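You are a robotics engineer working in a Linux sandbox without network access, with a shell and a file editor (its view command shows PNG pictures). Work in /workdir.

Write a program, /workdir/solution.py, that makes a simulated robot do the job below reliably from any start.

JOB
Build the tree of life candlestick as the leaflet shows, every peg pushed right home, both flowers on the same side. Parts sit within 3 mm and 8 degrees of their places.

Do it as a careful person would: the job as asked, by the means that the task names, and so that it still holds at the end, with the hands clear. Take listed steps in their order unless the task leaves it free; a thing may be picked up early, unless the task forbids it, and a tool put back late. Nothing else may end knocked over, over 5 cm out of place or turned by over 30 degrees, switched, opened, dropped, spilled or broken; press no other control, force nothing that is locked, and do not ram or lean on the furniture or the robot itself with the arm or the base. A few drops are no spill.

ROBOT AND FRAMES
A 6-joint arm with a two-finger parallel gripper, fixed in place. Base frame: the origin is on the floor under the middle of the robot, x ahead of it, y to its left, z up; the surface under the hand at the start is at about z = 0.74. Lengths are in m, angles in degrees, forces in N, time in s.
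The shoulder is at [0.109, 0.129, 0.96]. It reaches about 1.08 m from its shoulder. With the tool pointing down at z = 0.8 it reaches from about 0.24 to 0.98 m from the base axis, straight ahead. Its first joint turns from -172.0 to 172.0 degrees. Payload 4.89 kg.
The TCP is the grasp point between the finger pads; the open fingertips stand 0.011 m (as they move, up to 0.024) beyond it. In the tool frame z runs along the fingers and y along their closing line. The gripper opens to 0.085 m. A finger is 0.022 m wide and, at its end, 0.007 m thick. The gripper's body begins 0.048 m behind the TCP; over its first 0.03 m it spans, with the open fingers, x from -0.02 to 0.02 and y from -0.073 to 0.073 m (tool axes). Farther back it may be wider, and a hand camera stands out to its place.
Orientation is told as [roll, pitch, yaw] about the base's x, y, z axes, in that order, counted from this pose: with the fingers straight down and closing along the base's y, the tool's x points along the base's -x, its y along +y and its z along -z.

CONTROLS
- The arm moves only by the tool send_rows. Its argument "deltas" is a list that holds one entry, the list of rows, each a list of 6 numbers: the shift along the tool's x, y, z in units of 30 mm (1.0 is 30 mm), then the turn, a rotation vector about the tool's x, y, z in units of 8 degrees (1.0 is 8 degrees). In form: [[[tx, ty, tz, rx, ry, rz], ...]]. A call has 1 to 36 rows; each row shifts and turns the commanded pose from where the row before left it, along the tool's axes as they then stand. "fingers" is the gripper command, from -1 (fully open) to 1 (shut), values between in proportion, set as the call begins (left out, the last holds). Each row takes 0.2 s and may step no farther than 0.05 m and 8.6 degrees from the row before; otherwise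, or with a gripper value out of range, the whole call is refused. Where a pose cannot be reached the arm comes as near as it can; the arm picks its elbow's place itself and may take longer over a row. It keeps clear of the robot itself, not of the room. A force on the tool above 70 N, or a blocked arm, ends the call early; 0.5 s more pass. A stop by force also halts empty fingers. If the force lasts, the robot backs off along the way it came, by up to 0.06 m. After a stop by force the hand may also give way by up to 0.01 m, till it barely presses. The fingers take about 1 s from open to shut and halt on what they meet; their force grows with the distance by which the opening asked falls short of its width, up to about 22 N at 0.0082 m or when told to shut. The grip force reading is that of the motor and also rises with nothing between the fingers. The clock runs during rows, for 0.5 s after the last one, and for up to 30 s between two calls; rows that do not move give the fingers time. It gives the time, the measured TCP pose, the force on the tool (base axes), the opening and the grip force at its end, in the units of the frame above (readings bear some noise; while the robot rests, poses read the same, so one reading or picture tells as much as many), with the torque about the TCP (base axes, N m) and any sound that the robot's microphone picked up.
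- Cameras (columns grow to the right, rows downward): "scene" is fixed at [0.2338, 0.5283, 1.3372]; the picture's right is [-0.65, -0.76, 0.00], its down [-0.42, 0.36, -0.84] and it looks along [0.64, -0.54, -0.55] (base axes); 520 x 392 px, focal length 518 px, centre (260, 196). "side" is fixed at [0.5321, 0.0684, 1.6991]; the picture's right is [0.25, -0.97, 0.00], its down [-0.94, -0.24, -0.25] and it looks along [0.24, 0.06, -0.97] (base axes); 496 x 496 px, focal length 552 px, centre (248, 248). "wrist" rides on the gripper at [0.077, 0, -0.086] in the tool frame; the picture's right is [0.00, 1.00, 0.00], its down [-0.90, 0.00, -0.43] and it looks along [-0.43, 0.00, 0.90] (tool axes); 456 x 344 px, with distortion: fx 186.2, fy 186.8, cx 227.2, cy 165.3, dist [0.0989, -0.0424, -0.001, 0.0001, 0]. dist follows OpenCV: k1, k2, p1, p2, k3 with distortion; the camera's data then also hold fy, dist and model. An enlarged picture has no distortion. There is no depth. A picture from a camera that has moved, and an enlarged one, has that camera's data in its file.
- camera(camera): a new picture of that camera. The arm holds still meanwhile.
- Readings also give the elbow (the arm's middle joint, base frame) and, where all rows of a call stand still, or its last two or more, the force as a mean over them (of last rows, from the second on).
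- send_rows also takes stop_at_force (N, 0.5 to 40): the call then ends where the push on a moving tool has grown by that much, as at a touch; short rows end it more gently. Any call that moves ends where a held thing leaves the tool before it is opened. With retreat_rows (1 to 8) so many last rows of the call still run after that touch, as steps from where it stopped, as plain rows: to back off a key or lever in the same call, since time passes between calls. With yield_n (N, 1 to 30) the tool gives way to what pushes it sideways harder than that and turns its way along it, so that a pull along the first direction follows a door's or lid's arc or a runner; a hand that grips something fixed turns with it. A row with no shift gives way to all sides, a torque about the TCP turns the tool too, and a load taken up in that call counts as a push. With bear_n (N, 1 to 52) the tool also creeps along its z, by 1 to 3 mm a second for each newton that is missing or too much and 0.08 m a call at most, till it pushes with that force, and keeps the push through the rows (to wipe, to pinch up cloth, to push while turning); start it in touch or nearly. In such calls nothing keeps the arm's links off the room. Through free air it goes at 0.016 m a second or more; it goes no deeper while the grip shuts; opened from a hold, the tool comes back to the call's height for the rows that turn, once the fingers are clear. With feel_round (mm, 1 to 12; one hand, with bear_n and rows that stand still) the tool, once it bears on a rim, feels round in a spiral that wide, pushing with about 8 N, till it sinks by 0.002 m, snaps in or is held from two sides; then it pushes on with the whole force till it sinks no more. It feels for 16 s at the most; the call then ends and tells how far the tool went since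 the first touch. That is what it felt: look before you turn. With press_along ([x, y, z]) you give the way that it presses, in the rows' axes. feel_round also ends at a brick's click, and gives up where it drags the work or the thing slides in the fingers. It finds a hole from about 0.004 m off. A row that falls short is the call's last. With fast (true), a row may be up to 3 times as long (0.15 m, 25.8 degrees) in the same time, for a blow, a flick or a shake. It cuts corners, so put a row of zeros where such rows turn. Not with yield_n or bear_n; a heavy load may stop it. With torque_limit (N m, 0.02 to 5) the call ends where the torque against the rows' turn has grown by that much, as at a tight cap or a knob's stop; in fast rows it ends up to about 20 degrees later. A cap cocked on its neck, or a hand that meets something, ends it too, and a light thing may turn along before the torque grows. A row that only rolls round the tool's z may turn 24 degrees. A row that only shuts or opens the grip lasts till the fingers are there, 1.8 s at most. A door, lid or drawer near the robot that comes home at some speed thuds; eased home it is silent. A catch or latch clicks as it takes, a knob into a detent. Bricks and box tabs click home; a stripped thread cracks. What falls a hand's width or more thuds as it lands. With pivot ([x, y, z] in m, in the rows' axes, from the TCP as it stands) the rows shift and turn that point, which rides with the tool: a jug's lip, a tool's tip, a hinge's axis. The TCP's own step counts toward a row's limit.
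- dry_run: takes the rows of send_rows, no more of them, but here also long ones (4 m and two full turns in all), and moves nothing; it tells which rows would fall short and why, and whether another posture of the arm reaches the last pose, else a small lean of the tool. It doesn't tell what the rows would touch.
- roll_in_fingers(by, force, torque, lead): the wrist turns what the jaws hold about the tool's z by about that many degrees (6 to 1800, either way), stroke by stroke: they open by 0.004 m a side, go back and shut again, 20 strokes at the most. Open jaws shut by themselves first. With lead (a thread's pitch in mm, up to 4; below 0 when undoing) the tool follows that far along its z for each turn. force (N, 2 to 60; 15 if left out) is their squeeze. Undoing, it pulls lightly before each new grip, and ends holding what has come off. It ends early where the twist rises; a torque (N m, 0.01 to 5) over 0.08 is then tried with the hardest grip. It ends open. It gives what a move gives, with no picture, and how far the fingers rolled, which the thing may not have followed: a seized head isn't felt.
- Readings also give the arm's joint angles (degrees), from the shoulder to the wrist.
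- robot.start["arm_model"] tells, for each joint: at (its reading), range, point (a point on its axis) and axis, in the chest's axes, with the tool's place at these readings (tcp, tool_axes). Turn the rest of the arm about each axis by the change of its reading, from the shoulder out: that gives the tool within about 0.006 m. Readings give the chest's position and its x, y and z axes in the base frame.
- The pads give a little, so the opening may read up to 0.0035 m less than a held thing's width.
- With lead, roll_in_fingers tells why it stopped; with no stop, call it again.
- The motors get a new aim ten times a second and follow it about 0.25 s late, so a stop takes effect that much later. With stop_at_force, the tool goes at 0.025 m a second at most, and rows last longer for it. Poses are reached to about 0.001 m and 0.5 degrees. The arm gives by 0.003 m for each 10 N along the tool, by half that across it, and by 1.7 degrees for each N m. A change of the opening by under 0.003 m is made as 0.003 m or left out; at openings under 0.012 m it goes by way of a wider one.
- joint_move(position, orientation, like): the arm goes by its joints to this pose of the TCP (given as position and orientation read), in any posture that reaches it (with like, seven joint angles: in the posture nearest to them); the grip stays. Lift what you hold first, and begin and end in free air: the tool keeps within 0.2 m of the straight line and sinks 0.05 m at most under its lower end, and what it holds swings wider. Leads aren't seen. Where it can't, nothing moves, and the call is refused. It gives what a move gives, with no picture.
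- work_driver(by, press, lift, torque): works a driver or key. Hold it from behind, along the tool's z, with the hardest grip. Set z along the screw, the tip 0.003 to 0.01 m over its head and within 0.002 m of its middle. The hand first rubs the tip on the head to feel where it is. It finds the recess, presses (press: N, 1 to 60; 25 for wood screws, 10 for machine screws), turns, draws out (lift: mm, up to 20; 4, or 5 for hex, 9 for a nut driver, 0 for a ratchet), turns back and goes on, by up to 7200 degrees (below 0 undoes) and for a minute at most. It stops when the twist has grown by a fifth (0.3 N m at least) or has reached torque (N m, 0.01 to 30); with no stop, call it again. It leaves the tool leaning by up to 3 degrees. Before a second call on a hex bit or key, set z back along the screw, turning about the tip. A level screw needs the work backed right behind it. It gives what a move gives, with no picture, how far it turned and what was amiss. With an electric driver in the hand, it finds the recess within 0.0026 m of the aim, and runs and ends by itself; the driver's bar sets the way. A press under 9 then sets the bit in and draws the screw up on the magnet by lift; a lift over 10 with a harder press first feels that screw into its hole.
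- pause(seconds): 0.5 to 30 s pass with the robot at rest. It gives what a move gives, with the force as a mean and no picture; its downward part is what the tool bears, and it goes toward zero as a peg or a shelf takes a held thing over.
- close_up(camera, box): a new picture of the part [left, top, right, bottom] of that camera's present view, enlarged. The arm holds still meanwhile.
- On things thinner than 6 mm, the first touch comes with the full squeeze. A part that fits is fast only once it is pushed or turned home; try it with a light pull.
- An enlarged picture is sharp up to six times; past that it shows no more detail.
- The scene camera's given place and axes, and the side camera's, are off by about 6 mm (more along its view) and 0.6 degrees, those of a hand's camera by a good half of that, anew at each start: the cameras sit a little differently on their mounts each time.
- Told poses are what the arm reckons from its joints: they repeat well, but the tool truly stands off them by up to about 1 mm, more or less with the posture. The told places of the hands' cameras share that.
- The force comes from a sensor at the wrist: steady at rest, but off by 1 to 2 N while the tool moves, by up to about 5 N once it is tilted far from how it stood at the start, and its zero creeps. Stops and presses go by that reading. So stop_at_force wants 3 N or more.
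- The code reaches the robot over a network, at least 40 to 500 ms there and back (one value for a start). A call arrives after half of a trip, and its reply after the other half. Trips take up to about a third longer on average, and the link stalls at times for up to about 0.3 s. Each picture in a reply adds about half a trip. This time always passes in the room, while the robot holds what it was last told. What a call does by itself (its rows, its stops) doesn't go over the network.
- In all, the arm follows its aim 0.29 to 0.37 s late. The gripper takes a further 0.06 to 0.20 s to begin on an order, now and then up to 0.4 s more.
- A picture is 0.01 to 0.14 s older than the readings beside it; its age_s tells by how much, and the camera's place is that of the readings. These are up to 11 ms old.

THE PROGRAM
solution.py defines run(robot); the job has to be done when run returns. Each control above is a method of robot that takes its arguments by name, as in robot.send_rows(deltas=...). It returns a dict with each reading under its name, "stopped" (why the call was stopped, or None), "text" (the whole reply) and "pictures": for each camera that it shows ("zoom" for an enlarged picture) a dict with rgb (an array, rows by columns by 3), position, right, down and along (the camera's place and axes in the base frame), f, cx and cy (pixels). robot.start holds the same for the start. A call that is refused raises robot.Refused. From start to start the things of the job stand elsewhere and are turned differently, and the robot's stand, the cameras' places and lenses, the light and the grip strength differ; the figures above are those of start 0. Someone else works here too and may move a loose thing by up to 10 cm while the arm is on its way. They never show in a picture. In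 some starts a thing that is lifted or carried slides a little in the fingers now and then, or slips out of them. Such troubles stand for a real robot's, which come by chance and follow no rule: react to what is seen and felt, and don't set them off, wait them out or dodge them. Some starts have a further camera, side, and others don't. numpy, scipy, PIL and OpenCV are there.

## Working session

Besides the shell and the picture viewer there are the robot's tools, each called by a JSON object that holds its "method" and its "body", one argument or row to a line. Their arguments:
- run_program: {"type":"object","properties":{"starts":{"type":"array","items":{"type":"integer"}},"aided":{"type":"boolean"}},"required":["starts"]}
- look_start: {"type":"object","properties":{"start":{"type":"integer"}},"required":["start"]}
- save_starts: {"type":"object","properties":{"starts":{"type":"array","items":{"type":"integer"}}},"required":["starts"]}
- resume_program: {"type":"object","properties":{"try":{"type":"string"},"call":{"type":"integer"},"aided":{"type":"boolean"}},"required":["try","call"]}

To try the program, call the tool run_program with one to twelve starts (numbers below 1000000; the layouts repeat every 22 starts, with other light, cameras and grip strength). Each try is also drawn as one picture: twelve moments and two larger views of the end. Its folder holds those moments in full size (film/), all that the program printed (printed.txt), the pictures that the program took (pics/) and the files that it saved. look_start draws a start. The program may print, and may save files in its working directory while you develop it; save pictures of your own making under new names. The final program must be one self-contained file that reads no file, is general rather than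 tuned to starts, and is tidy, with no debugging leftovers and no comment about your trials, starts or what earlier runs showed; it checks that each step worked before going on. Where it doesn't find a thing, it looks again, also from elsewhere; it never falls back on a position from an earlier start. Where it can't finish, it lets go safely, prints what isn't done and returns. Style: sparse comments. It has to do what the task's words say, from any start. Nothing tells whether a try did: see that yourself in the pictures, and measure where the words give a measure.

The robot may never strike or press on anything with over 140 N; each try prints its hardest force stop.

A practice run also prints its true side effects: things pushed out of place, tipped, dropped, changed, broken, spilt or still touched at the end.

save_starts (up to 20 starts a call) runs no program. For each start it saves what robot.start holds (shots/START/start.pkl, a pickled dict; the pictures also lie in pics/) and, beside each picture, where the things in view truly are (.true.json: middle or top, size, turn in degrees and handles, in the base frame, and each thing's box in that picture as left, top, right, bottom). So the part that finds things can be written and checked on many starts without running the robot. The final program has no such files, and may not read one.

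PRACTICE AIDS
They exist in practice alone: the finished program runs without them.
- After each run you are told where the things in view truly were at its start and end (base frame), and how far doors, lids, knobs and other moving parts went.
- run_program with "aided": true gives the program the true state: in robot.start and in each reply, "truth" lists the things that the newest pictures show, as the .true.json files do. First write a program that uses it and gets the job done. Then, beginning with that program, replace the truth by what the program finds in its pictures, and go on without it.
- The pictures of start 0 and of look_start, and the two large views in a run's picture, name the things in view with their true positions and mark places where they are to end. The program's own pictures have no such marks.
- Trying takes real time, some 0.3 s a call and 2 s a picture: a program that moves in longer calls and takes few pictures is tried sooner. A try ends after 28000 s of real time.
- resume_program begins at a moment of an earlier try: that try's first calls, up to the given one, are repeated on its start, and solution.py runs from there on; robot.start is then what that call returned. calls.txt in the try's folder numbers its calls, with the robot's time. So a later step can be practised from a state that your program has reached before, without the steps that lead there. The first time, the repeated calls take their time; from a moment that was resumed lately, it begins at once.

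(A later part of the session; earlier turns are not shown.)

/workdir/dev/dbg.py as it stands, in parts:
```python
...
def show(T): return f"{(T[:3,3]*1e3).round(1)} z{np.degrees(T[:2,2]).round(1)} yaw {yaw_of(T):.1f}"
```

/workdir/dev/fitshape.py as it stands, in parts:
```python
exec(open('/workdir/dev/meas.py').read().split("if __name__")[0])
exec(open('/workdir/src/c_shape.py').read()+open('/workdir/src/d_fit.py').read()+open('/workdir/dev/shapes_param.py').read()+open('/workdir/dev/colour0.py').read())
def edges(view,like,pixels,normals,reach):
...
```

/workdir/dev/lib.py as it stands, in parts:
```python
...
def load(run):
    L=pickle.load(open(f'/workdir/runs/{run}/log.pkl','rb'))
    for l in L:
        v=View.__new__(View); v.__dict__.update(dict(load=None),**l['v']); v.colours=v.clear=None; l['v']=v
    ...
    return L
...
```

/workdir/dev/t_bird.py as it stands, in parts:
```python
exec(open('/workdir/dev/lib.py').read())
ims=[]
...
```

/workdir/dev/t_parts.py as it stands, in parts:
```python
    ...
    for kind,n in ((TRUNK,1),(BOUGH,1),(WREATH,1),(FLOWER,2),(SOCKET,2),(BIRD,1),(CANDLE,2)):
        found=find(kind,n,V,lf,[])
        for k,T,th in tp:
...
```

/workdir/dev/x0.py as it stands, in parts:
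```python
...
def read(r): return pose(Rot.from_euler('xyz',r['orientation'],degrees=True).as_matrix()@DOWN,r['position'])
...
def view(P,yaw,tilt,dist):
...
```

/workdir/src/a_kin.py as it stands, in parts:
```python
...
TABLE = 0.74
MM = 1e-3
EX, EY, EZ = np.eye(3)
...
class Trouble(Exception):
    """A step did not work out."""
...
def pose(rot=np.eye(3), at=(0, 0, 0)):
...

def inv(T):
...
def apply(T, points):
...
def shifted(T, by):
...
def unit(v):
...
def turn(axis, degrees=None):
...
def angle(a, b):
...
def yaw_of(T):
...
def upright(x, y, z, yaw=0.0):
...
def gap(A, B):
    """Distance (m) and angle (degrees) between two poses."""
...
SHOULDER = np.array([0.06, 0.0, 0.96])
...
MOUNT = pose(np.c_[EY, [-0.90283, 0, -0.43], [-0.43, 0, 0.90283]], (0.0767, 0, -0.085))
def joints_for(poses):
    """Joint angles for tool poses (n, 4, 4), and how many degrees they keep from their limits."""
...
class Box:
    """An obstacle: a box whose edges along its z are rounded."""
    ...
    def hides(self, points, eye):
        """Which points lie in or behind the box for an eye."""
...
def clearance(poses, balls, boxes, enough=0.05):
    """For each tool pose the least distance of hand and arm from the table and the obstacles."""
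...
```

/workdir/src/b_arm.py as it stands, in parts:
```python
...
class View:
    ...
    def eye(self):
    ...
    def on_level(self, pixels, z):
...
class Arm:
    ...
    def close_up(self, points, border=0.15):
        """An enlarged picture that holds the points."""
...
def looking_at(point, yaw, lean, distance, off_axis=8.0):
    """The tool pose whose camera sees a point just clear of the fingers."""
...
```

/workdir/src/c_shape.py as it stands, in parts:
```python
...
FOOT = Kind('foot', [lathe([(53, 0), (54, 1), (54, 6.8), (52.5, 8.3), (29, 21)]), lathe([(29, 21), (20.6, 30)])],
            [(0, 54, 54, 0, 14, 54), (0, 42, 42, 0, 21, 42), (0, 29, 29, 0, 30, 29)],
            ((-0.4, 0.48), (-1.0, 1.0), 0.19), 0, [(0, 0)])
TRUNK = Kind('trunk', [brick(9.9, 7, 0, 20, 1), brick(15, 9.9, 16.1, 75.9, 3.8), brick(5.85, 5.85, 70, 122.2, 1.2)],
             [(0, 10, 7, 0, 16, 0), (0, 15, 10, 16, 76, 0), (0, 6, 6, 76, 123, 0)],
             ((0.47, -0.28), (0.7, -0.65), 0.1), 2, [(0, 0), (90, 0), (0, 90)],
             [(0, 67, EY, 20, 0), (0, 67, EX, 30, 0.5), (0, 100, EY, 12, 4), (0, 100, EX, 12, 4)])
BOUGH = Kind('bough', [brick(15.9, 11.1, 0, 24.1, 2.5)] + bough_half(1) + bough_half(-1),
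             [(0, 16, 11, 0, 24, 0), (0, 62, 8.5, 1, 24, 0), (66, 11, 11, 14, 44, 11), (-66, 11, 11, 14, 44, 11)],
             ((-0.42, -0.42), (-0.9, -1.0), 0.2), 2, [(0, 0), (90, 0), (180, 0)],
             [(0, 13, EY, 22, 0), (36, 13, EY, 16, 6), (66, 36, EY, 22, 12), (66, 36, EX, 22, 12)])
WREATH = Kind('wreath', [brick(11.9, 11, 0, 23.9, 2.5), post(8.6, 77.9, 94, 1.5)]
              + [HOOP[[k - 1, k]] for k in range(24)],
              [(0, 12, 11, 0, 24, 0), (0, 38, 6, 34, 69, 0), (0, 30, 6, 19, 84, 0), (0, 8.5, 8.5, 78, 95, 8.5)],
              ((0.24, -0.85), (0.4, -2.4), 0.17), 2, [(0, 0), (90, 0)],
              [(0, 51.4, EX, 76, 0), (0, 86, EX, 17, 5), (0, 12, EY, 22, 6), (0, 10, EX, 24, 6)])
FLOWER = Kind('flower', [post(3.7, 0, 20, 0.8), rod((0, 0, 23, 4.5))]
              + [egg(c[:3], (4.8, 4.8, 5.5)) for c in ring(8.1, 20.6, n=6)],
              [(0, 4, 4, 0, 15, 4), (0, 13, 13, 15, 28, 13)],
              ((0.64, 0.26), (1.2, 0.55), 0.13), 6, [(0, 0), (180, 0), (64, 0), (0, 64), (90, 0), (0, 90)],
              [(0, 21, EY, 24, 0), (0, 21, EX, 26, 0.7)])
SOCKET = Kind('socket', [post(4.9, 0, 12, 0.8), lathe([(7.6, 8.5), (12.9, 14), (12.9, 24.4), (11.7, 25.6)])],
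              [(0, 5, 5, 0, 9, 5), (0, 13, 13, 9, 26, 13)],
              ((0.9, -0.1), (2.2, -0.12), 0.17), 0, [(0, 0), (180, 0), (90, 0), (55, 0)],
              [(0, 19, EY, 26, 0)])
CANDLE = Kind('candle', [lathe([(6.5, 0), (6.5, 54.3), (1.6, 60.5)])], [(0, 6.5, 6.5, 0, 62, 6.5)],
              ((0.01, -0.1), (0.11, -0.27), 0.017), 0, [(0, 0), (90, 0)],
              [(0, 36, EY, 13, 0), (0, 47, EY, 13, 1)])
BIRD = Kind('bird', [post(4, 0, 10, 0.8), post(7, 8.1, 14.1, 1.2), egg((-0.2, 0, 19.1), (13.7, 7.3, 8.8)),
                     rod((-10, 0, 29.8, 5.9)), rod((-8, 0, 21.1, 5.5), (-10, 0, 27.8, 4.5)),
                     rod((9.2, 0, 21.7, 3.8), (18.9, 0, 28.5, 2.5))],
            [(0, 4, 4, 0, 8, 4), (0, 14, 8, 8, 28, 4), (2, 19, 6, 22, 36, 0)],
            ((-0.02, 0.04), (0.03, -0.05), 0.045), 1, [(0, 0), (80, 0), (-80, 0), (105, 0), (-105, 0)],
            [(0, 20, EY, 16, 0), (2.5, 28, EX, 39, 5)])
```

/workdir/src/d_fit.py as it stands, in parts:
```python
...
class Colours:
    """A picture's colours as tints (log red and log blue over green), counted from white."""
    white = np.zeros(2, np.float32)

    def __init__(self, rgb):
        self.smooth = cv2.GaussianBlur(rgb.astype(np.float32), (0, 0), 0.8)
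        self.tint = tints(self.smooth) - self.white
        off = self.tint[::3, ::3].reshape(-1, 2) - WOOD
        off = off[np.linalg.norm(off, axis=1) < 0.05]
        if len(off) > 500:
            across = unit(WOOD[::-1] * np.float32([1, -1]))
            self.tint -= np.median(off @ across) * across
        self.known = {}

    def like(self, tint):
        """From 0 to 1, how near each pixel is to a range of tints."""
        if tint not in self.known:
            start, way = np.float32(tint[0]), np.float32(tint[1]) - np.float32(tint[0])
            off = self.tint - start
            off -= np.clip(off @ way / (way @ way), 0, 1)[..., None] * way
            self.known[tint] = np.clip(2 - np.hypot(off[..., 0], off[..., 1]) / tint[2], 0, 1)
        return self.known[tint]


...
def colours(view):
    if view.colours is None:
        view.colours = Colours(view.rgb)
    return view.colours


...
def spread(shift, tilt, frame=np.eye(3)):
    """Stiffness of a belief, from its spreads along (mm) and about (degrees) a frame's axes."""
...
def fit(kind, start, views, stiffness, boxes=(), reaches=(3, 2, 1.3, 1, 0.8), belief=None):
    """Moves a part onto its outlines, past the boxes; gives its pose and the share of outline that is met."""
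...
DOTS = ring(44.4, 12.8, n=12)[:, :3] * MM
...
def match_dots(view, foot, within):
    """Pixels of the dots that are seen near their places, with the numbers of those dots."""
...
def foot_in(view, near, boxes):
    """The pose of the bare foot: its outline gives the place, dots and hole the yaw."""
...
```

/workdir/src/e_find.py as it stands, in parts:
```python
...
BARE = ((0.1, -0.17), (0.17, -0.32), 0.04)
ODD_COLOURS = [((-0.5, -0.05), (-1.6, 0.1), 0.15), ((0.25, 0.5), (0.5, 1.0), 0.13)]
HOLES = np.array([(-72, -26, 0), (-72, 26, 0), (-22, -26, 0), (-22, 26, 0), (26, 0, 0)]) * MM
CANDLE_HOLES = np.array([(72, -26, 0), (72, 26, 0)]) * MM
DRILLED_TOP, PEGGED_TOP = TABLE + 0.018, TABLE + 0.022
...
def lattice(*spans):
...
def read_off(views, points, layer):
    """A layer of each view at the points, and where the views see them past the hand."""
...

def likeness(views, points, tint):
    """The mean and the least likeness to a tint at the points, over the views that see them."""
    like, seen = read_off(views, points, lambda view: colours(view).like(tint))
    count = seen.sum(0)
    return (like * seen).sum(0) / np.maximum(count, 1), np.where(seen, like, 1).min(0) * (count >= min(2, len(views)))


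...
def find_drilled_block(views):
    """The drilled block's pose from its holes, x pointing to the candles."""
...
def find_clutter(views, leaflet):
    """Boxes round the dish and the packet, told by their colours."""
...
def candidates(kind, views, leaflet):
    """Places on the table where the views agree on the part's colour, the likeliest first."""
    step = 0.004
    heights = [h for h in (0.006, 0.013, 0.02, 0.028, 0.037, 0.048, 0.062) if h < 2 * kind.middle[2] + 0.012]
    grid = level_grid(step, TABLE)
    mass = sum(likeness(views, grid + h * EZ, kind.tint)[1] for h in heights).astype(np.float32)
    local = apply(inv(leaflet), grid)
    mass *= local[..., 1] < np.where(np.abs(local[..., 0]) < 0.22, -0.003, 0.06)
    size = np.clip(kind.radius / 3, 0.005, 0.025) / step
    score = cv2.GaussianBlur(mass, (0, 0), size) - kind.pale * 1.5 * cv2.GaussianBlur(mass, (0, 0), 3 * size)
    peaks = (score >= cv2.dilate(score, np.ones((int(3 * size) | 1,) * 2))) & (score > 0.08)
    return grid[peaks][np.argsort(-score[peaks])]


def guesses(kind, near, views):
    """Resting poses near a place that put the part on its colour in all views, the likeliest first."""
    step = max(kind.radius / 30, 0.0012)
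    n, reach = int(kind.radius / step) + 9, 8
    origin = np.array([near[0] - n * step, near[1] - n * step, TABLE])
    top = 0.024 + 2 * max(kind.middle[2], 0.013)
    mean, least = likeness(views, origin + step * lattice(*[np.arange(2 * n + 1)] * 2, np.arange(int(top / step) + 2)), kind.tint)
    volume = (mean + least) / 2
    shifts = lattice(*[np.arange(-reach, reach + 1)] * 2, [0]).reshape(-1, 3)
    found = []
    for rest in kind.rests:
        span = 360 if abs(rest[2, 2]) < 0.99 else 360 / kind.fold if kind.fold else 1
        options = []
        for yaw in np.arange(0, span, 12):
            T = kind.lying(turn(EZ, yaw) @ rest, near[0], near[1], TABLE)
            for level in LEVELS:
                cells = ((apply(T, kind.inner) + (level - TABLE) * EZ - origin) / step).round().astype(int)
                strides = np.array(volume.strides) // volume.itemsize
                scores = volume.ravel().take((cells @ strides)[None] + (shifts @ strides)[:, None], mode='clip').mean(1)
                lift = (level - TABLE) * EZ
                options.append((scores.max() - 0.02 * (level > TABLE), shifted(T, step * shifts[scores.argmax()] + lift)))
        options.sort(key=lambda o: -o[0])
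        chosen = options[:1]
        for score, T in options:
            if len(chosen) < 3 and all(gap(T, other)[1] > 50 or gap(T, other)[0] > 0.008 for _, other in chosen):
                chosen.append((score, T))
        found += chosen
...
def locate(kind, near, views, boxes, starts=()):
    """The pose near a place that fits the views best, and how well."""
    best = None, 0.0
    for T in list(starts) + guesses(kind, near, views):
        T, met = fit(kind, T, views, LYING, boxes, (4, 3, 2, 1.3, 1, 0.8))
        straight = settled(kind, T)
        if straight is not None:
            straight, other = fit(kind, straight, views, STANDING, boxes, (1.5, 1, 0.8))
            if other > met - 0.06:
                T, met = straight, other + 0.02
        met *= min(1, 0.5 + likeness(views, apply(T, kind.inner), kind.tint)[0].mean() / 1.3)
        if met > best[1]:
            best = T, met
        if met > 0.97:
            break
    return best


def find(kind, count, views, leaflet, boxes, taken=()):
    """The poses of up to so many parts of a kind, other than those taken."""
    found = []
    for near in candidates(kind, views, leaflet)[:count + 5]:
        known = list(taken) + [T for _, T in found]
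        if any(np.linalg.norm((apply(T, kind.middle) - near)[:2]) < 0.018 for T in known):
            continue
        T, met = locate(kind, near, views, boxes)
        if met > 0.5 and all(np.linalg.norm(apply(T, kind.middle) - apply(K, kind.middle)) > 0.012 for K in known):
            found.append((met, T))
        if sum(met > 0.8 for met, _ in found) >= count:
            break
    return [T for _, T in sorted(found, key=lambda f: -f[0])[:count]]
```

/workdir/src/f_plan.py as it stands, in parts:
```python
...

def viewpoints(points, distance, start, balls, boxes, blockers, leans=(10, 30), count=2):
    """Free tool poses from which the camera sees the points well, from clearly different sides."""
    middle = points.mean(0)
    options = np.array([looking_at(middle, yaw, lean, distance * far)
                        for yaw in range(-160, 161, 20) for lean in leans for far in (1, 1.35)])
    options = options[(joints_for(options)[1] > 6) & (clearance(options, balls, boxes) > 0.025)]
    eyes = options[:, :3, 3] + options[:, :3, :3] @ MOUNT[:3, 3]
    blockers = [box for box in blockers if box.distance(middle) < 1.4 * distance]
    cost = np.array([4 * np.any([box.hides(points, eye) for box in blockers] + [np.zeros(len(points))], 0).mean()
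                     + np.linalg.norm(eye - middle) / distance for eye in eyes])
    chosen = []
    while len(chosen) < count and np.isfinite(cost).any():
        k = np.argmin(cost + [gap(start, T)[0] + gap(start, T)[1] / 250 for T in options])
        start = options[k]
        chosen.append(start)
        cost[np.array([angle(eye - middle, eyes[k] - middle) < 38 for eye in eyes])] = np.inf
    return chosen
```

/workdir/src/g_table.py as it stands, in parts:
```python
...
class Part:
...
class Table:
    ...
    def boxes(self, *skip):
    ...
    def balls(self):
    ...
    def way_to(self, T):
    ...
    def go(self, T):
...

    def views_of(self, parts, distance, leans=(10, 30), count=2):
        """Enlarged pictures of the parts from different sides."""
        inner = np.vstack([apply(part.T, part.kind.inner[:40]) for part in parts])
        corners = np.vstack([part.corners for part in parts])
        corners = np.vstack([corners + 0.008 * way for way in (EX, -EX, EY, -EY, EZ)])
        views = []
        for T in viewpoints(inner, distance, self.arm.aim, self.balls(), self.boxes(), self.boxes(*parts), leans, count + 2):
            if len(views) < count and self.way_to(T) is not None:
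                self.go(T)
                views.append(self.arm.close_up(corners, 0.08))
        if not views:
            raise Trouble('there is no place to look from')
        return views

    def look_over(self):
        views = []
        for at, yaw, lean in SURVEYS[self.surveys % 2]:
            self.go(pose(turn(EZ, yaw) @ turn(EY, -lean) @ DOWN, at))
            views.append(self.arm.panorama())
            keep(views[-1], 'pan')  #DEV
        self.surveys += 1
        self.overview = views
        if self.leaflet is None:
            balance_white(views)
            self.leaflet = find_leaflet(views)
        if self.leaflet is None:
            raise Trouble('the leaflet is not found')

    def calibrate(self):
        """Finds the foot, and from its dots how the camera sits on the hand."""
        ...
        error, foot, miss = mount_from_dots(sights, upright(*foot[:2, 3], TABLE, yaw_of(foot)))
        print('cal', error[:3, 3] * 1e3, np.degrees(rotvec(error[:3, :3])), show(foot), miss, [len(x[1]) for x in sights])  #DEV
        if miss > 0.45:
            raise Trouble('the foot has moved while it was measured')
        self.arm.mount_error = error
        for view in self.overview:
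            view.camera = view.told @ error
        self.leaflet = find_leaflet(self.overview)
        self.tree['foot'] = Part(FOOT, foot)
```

View /workdir/view/a.png

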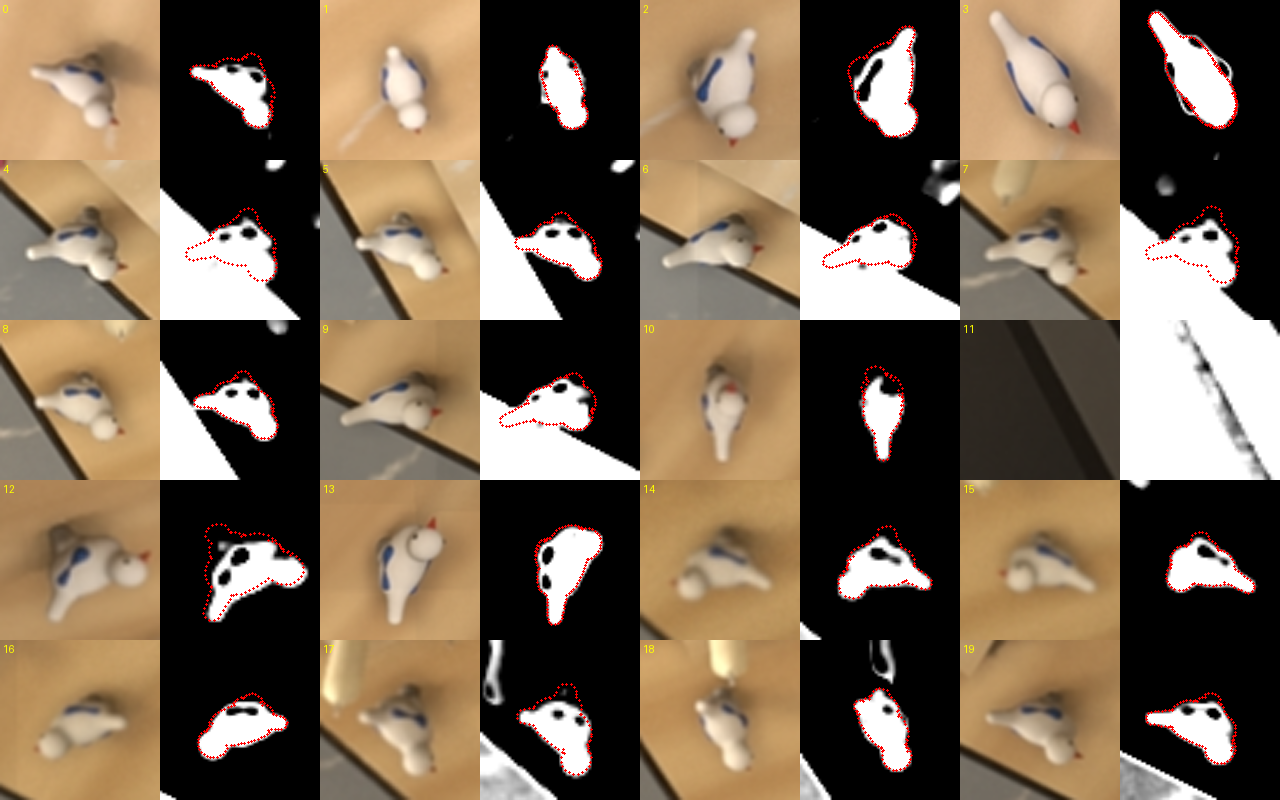

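```bash
cd /workdir && python3 - <<'E'
s=open('src/e_find.py').read()
s=s.replace('''def likeness(views, points, tint):
    """The mean and the least likeness to a tint at the points, over the views that see them."""
    like, seen = read_off(views, points, lambda view: colours(view).like(tint))
''','''def likeness(views, points, tint, pale=False):
    """The mean and the least likeness to a tint at the points, over the views that see them."""
    like, seen = read_off(views, points, lambda view: colours(view).like(tint) * (colours(view).light if pale else 1))
''')
s=s.replace('''    mass = sum(likeness(views, grid + h * EZ, kind.tint)[1] for h in heights).astype(np.float32)
''','''    mass = 0
    for height in heights:
        mean, least = likeness(views, grid + height * EZ, kind.tint, kind.pale)
        mass += (least + 0.5 * mean ** 3).astype(np.float32)
''')
s=s.replace('''    score = cv2.GaussianBlur(mass, (0, 0), size) - kind.pale * 1.5 * cv2.GaussianBlur(mass, (0, 0), 3 * size)
''','''    score = cv2.GaussianBlur(mass, (0, 0), size) - kind.pale * cv2.GaussianBlur(mass, (0, 0), 3 * size)
''')
s=s.replace("(score > 0.08)","(score > 0.12)")
s=s.replace('''    mean, least = likeness(views, origin + step * lattice(*[np.arange(2 * n + 1)] * 2, np.arange(int(top / step) + 2)), kind.tint)
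''','''    space = origin + step * lattice(*[np.arange(2 * n + 1)] * 2, np.arange(int(top / step) + 2))
    mean, least = likeness(views, space, kind.tint, kind.pale)
''')
s=s.replace('''        met *= min(1, 0.5 + likeness(views, apply(T, kind.inner), kind.tint)[0].mean() / 1.3)
        if met > best[1]:
            best = T, met
        if met > 0.97:
            break
''','''        met *= min(1, 0.5 + likeness(views, apply(T, kind.inner), kind.tint, kind.pale)[0].mean() / 1.3)
        met += 0.05 * (T[2, 2] > 0.99)
        if met > best[1]:
            best = T, met
        if met > 1.02:
            break
''')
s=s.replace('''def find(kind, count, views, leaflet, boxes, taken=()):
    """The poses of up to so many parts of a kind, other than those taken."""
    found = []
    for near in candidates(kind, views, leaflet)[:count + 5]:
        known = list(taken) + [T for _, T in found]
        if any(np.linalg.norm((apply(T, kind.middle) - near)[:2]) < 0.018 for T in known):
            continue
        T, met = locate(kind, near, views, boxes)
        if met > 0.5 and all(np.linalg.norm(apply(T, kind.middle) - apply(K, kind.middle)) > 0.012 for K in known):
            found.append((met, T))
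        if sum(met > 0.8 for met, _ in found) >= count:
            break
    return [T for _, T in sorted(found, key=lambda f: -f[0])[:count]]''','''def find(kind, count, views, leaflet, boxes, expected=(), taken=()):
    """The poses of up to so many parts of a kind, looked for first where expected, and not at the taken points."""
    found = []
    options = [(apply(T, kind.middle), [T]) for T in expected]
    for near, starts in options + [(near, []) for near in candidates(kind, views, leaflet)[:count + 6]]:
        known = np.array(list(taken) + [apply(T, kind.middle) for _, T in found]).reshape(-1, 3)
        if sum(met > 0.8 for met, _ in found) >= count or (np.linalg.norm((known - near)[:, :2], axis=1) < 0.012).any():
            continue
        T, met = locate(kind, near, views, boxes, starts)
        if met > 0.5 and (np.linalg.norm(known - apply(T, kind.middle), axis=1) > 0.012).all():
            found.append((met + 0.2 * len(starts), T))
    return [T for _, T in sorted(found, key=lambda f: -f[0])[:count]]''')
open('src/e_find.py','w').write(s)
s=open('src/d_fit.py').read()
s=s.replace('''    def __init__(self, rgb):
        self.smooth = cv2.GaussianBlur(rgb.astype(np.float32), (0, 0), 0.8)
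''','''    def __init__(self, rgb, scale):
        self.smooth = cv2.GaussianBlur(rgb.astype(np.float32), (0, 0), 0.8)
        blue = np.log(self.smooth[..., 2] + 6)
        around = cv2.morphologyEx(blue, cv2.MORPH_OPEN, np.ones((int(0.035 * scale) | 1,) * 2))
        self.light = np.clip((blue - around - 0.06) / 0.15, 0, 1)
''')
s=s.replace('''        view.colours = Colours(view.rgb)
''','''        view.colours = Colours(view.rgb, view.f[0] / (view.eye[2] - TABLE))
''')
s=s.replace('''    """A picture's colours as tints (log red and log blue over green), counted from white."""''','''    """A picture's tints (log red and log blue over green, counted from white), and its small light patches."""''')
open('src/d_fit.py','w').write(s)
s=open('dev/t_parts.py').read()
s=s.replace("found=find(kind,n,V,lf,[])","found=find(kind,n,V,lf,[Box(shifted(db,-.009*EZ),(.096,.051,.009))],[db@pose(at=h-.009*EZ) for h in CANDLE_HOLES] if kind is CANDLE else [])")
open('dev/t_parts.py','w').write(s)
E
python3 dev/t_bird.py BIRD 0 4 6 9 10 2; python3 dev/t_parts.py 0 1 2 3 4 > /tmp/a.txt & python3 dev/t_parts.py 5 6 7 9 10 > /tmp/b.txt; wait; cat /tmp/a.txt /tmp/b.txt;  python3 dev/t_bird.py CANDLE 0 4 6 9 10 2
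```

```text
0 19 rank 8 0.003 [ 0.0844 -0.0815]
4 21 rank 4 0.003 [ 0.0682 -0.1234]
6 24 rank 2 0.002 [ 0.0885 -0.1516]
9 20 rank 5 0.001 [ 0.0865 -0.1236]
10 24 rank 2 0.003 [ 0.1053 -0.2033]
2 27 rank 1 0.006 [ 0.1147 -0.187 ]
0 True 8s med 1.0 ['bird [ 220. -394.  -19.] tilt 113/0 met 0.66 true 0.84']
1 True 9s med 1.7 []
2 True 6s med 1.4 []
3 True 9s med 1.4 []
4 True 9s med 1.5 []
5 True 7s med 1.3 []
6 True 6s med 1.6 []
7 True 8s med 0.8 ['flower [ 2. 12.  6.] tilt 116/64 met 0.81 true 0.31']
9 True 9s med 0.9 []
10 True 8s med 1.1 []
0 15 rank 1 0.004 [ 0.0844 -0.0815]
4 18 rank 1 0.001 [ 0.0682 -0.1234]
6 15 rank 5 0.0 [ 0.0885 -0.1516]
9 13 rank 0 0.004 [ 0.0865 -0.1236]
10 18 rank 4 0.001 [ 0.1053 -0.2033]
2 19 rank 18 0.006 [ 0.1147 -0.187 ]
```

View /workdir/view/a.png

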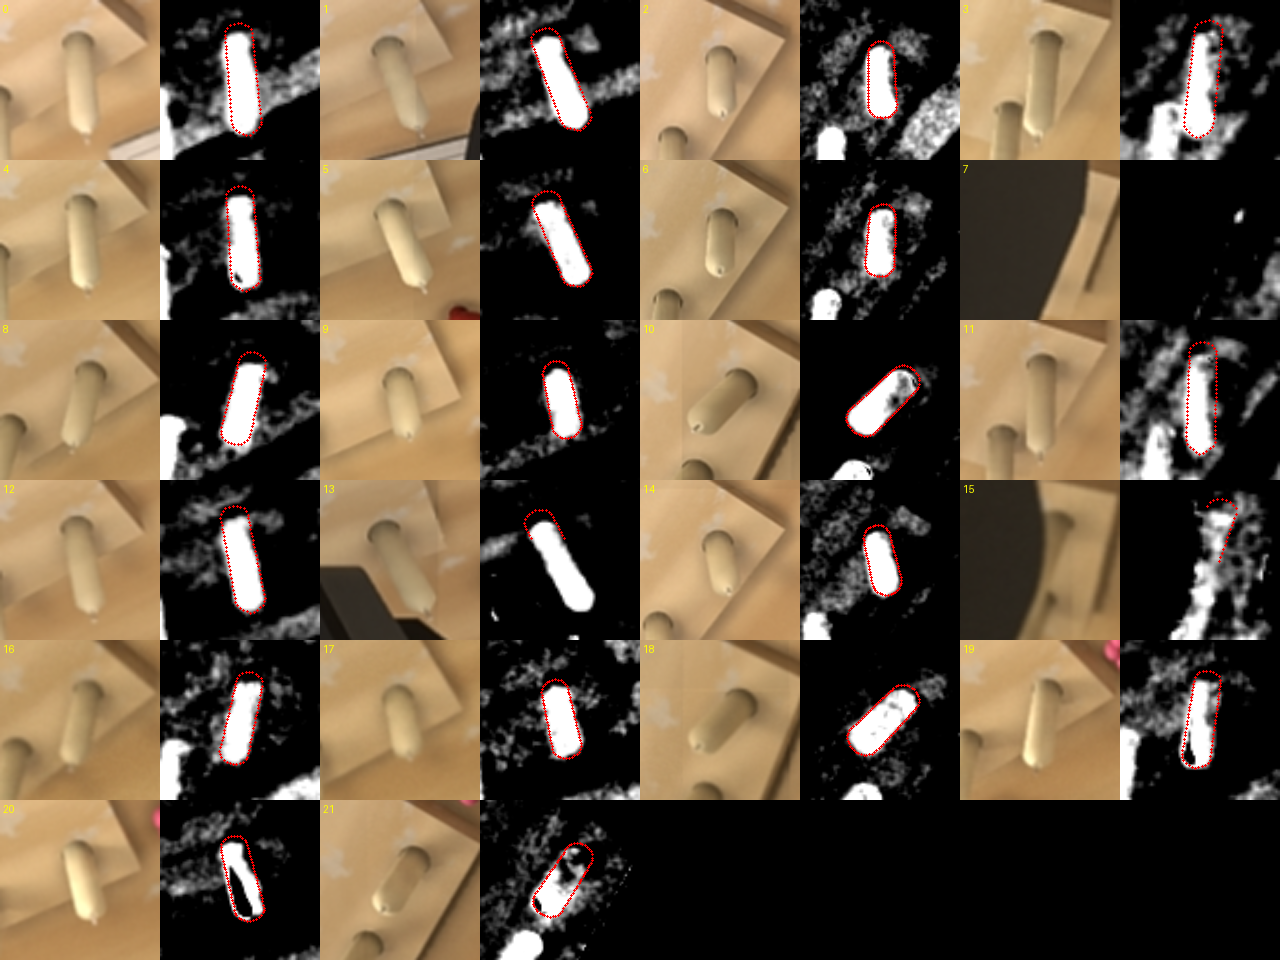

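```bash
cd /workdir && python3 - <<'E'
s=open('src/e_find.py').read()
s=s.replace('''    peaks = (score >= cv2.dilate(score, np.ones((int(3 * size) | 1,) * 2))) & (score > 0.12)
    return grid[peaks][np.argsort(-score[peaks])]''','''    peaks = (score >= cv2.dilate(score, np.ones((int(3 * size) | 1,) * 2))) & (score > 0.12)
    score = np.minimum(score, 2) / (1 + (np.hypot(local[..., 0], local[..., 1] + 0.18) / 0.42) ** 4)
    if kind is BIRD:
        wings = np.max([likeness(views, grid + height * EZ, WING)[0] for height in (0.008, 0.014, 0.02)], 0)
        score *= 0.15 + np.clip(cv2.dilate(wings, np.ones((5, 5))) / 0.25, 0, 1) * (cv2.blur(wings, (9, 9)) < 0.2)
    return grid[peaks][np.argsort(-score[peaks])]''')
s=s.replace("ODD_COLOURS =","WING = ((-0.2, 0.25), (-1.0, 1.0), 0.12)\nODD_COLOURS =")
open('src/e_find.py','w').write(s)
E
python3 dev/t_bird.py BIRD 0 1 2 3 4 5 6 7 9 10
cat > src/h_tree.py <<'E'


# ---------------------------------------------------------------- the leaflet's steps

class Step:
    """A part and its seat in its parent: how deep it goes in, how hard it is pushed, how the hand best leans."""

    def __init__(self, name, kind, parent, at, depth, push, lean):
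        self.name, self.kind, self.parent = name, kind, parent
        self.depth, self.push, self.lean = depth * MM, push, lean
        self.seat = pose(np.c_[EX, EZ, -EY] if kind is FLOWER else np.eye(3), np.array(at) * MM)


STEPS = [Step('trunk', TRUNK, 'foot', (0, 0, 13.5), 16, 4, 15),
         Step('bough', BOUGH, 'trunk', (0, 0, 76.5), 46, 4, 0),
         Step('left flower', FLOWER, 'bough', (-36.1, 7, 13.1), 15, 0, 40),
         Step('right flower', FLOWER, 'bough', (36.1, 7, 13.1), 15, 0, 40),
         Step('wreath', WREATH, 'bough', (0, 0, 24), 22, 4, 10),
         Step('left socket', SOCKET, 'bough', (-65.9, 0, 34.7), 8.5, 1.2, 25),
         Step('right socket', SOCKET, 'bough', (65.9, 0, 34.7), 8.5, 1.2, 25),
         Step('left candle', CANDLE, 'left socket', (0, 0, 14.5), 11, 1.2, 20),
         Step('right candle', CANDLE, 'right socket', (0, 0, 14.5), 11, 1.2, 20),
         Step('bird', BIRD, 'wreath', (0, 0, 86), 8, 3, 20)]
PLAY = spread((2, 2, 0.8), (1.2, 1.2, 4))


def foot_yaw(foot, views):
    """The foot's pose with its yaw set to its dots, by the least turn."""
    around = np.vstack([view.on_level(match_dots(view, foot, 0.013)[0], foot[2, 3] + DOTS[0, 2]) for view in views])
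    around = apply(inv(foot), around)
    around = around[np.abs(np.hypot(around[:, 0], around[:, 1]) - DOTS[0, 0]) < 2.5 * MM]
    if len(around) < 6:
        return foot
    return foot @ upright(0, 0, 0, np.degrees(np.angle(np.exp(12j * np.arctan2(around[:, 1], around[:, 0])).sum())) / 12)


def misfit(step, parent, T):
    """How far (m) and how askew (degrees) a part is from its seat."""
    seat = parent @ step.seat
    askew = angle(T[:3, 2], seat[:3, 2])
    if step.kind.fold in (1, 2):
        askew = min(gap(T @ twist, seat)[1] for twist in step.kind.turns)
    return np.linalg.norm(apply(T, step.kind.middle) - apply(seat, step.kind.middle)), askew
E
python3 - <<'E'
s=open('/workdir/src/f_plan.py').read()
s=s[:s.index('def viewpoints')]+'''def viewpoints(targets, distance, leans, start, balls, boxes, count):
    """Free tool poses from which the camera sees the targets (points, and boxes that may hide them) from different sides."""
    points = np.vstack([points for points, _ in targets])
    middle = (points.min(0) + points.max(0)) / 2
    options = np.array([looking_at(middle, yaw, lean, distance * far)
                        for yaw in range(-160, 161, 20) for lean in leans for far in (1, 1.35)])
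    options = options[(joints_for(options)[1] > 6) & (clearance(options, balls, boxes) > 0.025)]
    eyes = options[:, :3, 3] + options[:, :3, :3] @ MOUNT[:3, 3]
    cost = np.linalg.norm(eyes - middle, axis=1) / distance
    for points, blockers in targets:
        covered = np.zeros(len(eyes) * len(points), bool)
        for box in blockers:
            covered |= box.hides(np.tile(points, (len(eyes), 1)), np.repeat(eyes, len(points), 0))
        cost += 4 / len(targets) ** 0.5 * covered.reshape(len(eyes), len(points)).mean(1) ** 2 ** 0.5
    chosen = []
    while len(chosen) < count and np.isfinite(cost).any():
        k = np.argmin(cost + [gap(start, T)[0] + gap(start, T)[1] / 250 for T in options])
        start = options[k]
        chosen.append(start)
        cost[np.array([angle(eye - middle, eyes[k] - middle) < 38 for eye in eyes])] = np.inf
    return chosen
'''
s=s.replace(".mean(1) ** 2 ** 0.5",".mean(1)")
open('/workdir/src/f_plan.py','w').write(s)
s=open('/workdir/src/g_table.py').read()
a=s.index('    def views_of'); b=s.index('    def look_over')
s=s[:a]+'''    def views_of(self, parts, distance, leans, count=2):
        """Enlarged pictures of the parts from different sides."""
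        targets = [(apply(part.T, part.kind.inner[:30]), self.boxes(part)) for part in parts]
        corners = np.vstack([part.corners + 0.008 * way for part in parts for way in (EX, -EX, EY, -EY, EZ)])
        views = []
        for T in viewpoints(targets, distance, leans, self.arm.aim, self.balls(), self.boxes(), count + 2):
            if len(views) < count and self.way_to(T) is not None:
                self.go(T)
                views.append(self.arm.close_up(corners, 0.06))
        if not views:
            raise Trouble('there is no place to look from')
        return views

'''+s[b:]
s=s.replace('''        self.tree['foot'] = Part(FOOT, foot)
''','''        self.tree['foot'] = Part(FOOT, self.facing_us(foot))

    def facing_us(self, foot):
        """Of the foot's two poses, the one whose flower side, -y, is the easier to reach."""
        away = unit((foot[:3, 3] - SHOULDER) * [1, 1, 0]) + 0.4 * self.leaflet[:3, 1]
        return foot if foot[:3, 1] @ away > 0 else foot @ upright(0, 0, 0, 180)

    def find_tree(self):
        """Finds the foot again, and its yaw from its hole or from what stands on it."""
        foot, views = self.tree['foot'], self.overview
        for near in [foot.T[:3, 3]] + list(candidates(FOOT, views, self.leaflet)[:2]):
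            T, met = fit(FOOT, pose(foot.T[:3, :3], near), views, spread((30, 30, 0.5), 0.02), (), (15, 10, 6, 3, 1.5, 1))
            if met > 0.55:
                break
        else:
            raise Trouble('the foot is not found')
        T = foot_yaw(T, views)
        if gap(T, foot.T)[0] > 0.006 and len(self.tree) == 1:
            seen = foot_in(self.views_of([Part(FOOT, T)], 0.27, (0,), 1)[0], T, [])
            if seen is None:
                raise Trouble('the hole in the foot is not seen')
            T = self.facing_us(seen)
        elif gap(T, foot.T)[0] > 0.006:
            def colour_met(F):
                return sum(likeness(views, apply(F @ inv(foot.T) @ part.T, part.kind.inner), part.kind.tint)[0].mean()
                           for part in self.tree.values()) - gap(F, foot.T)[1] / 3000
            T = max((T @ upright(0, 0, 0, 30 * k) for k in range(12)), key=colour_met)
        move = T @ inv(foot.T)
        for part in self.tree.values():
            part.T = move @ part.T

    def check_tree(self, views):
        """Fits the built parts to the views from the foot up; those that are not home leave the tree."""
        foot = self.tree['foot']
        T, met = fit(FOOT, foot.T, views, spread((4, 4, 0.5), 0.05), self.boxes(foot), (4, 2.5, 1.5, 1, 0.8))
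        if met < 0.4:
            raise Trouble('the foot is not where it was')
        move = foot_yaw(T, views) @ inv(foot.T)
        for part in self.tree.values():
            part.T = move @ part.T
        astray, note = {}, []
        for step in STEPS:
            part, parent = self.tree.get(step.name), self.tree.get(step.parent)
            if part is not None and parent is not None:
                seat = parent.T @ step.seat
                starts = [seat @ twist for twist in (upright(0, 0, 0, 20 * k) for k in range(3 if step.kind is FLOWER else 1))]
                stiffness = spread(2.5, (3, 3, 12), seat[:3, :3])
                part.T, met = max((fit(step.kind, T, views, stiffness, self.boxes(part), (5, 3.5, 2, 1.3, 1, 0.8))
                                   for T in starts), key=lambda result: result[1])
                off, askew = misfit(step, parent.T, part.T)
                note.append(f'{step.name} {met:.2f} {(apply(inv(seat), part.middle) - step.kind.middle) * 1e3} {askew:.1f}')  #DEV
                if met > 0.4 and off < 0.0026 and askew < 7.5:
                    continue
            if part is not None:
                astray[step.name] = self.tree.pop(step.name)
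        print('  check', show(foot.T), '\\n     '.join([''] + note))  #DEV
        return astray

    def survey(self):
        """Looks over the whole table and finds all things anew."""
        self.look_over()
        views = self.overview
        if 'foot' not in self.tree:
            self.calibrate()
        else:
            self.find_tree()
        self.clutter = find_clutter(views, self.leaflet)
        drilled = find_drilled_block(views)
        self.drilled = self.drilled if drilled is None else drilled
        before, self.loose = self.loose, []
        for kind in (BOUGH, WREATH, TRUNK, SOCKET, FLOWER, CANDLE, BIRD):
            built = [part for part in self.tree.values() if part.kind is kind]
            count = sum(step.kind is kind for step in STEPS) - len(built) - (self.arm.load is not None and self.arm.load[0] is kind)
            expected = [part.T for part in before if part.kind is kind]
            if kind is CANDLE and self.drilled is not None:
                expected += [self.drilled @ pose(at=hole - 0.009 * EZ) for hole in CANDLE_HOLES]
            if count:
                found = find(kind, count, views, self.leaflet, self.boxes(), expected, [part.middle for part in built])
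                self.loose += [Part(kind, T) for T in found]
            if kind is WREATH:
                self.place_pegged_block(before)
        print('survey', [f'{p.kind.name} {show(p.T)}' for p in self.loose])  #DEV

    def place_pegged_block(self, before):
        """The pegged block lies under the bough and the wreath as long as they stand on it."""
        def standing(parts, kind):
            return [part.T for part in parts if part.kind is kind and part.T[2, 2] > 0.99 and abs(part.T[2, 3] - PEGGED_TOP) < 0.004]

        bough, wreath, earlier = standing(self.loose, BOUGH), standing(self.loose, WREATH), standing(before, WREATH)
        if bough and wreath:
            T = upright(*bough[0][:2, 3], PEGGED_TOP, yaw_of(bough[0]) + 180 * (apply(inv(bough[0]), wreath[0][:3, 3])[1] > 0))
            self.pegged = T @ pose(at=(0.004, -0.028, 0))
        elif wreath and earlier and self.pegged is not None and gap(wreath[0], earlier[0])[0] > 0.005:
            now = min(wreath[0] @ WREATH.turns, key=lambda T: gap(T, earlier[0])[1])
            self.pegged = now @ inv(earlier[0]) @ self.pegged
''')
open('/workdir/src/h_table.py','w').write(s)
E
rm src/g_table.py; mv src/h_tree.py src/g_steps.py; ls src
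```

```text
0 19 rank 0 0.003 [ 0.0844 -0.0815]
1 19 rank 0 0.004 [ 0.0615 -0.0961]
2 27 rank 0 0.006 [ 0.1147 -0.187 ]
3 19 rank 0 0.001 [ 0.1072 -0.1587]
4 21 rank 0 0.003 [ 0.0682 -0.1234]
5 21 rank 0 0.004 [ 0.0655 -0.1426]
6 24 rank 0 0.002 [ 0.0885 -0.1516]
7 22 rank 0 0.003 [ 0.0867 -0.1509]
9 20 rank 0 0.001 [ 0.0865 -0.1236]
10 24 rank 0 0.003 [ 0.1053 -0.2033]
a_kin.py
b_arm.py
c_shape.py
d_fit.py
e_find.py
f_plan.py
g_steps.py
h_table.py
```

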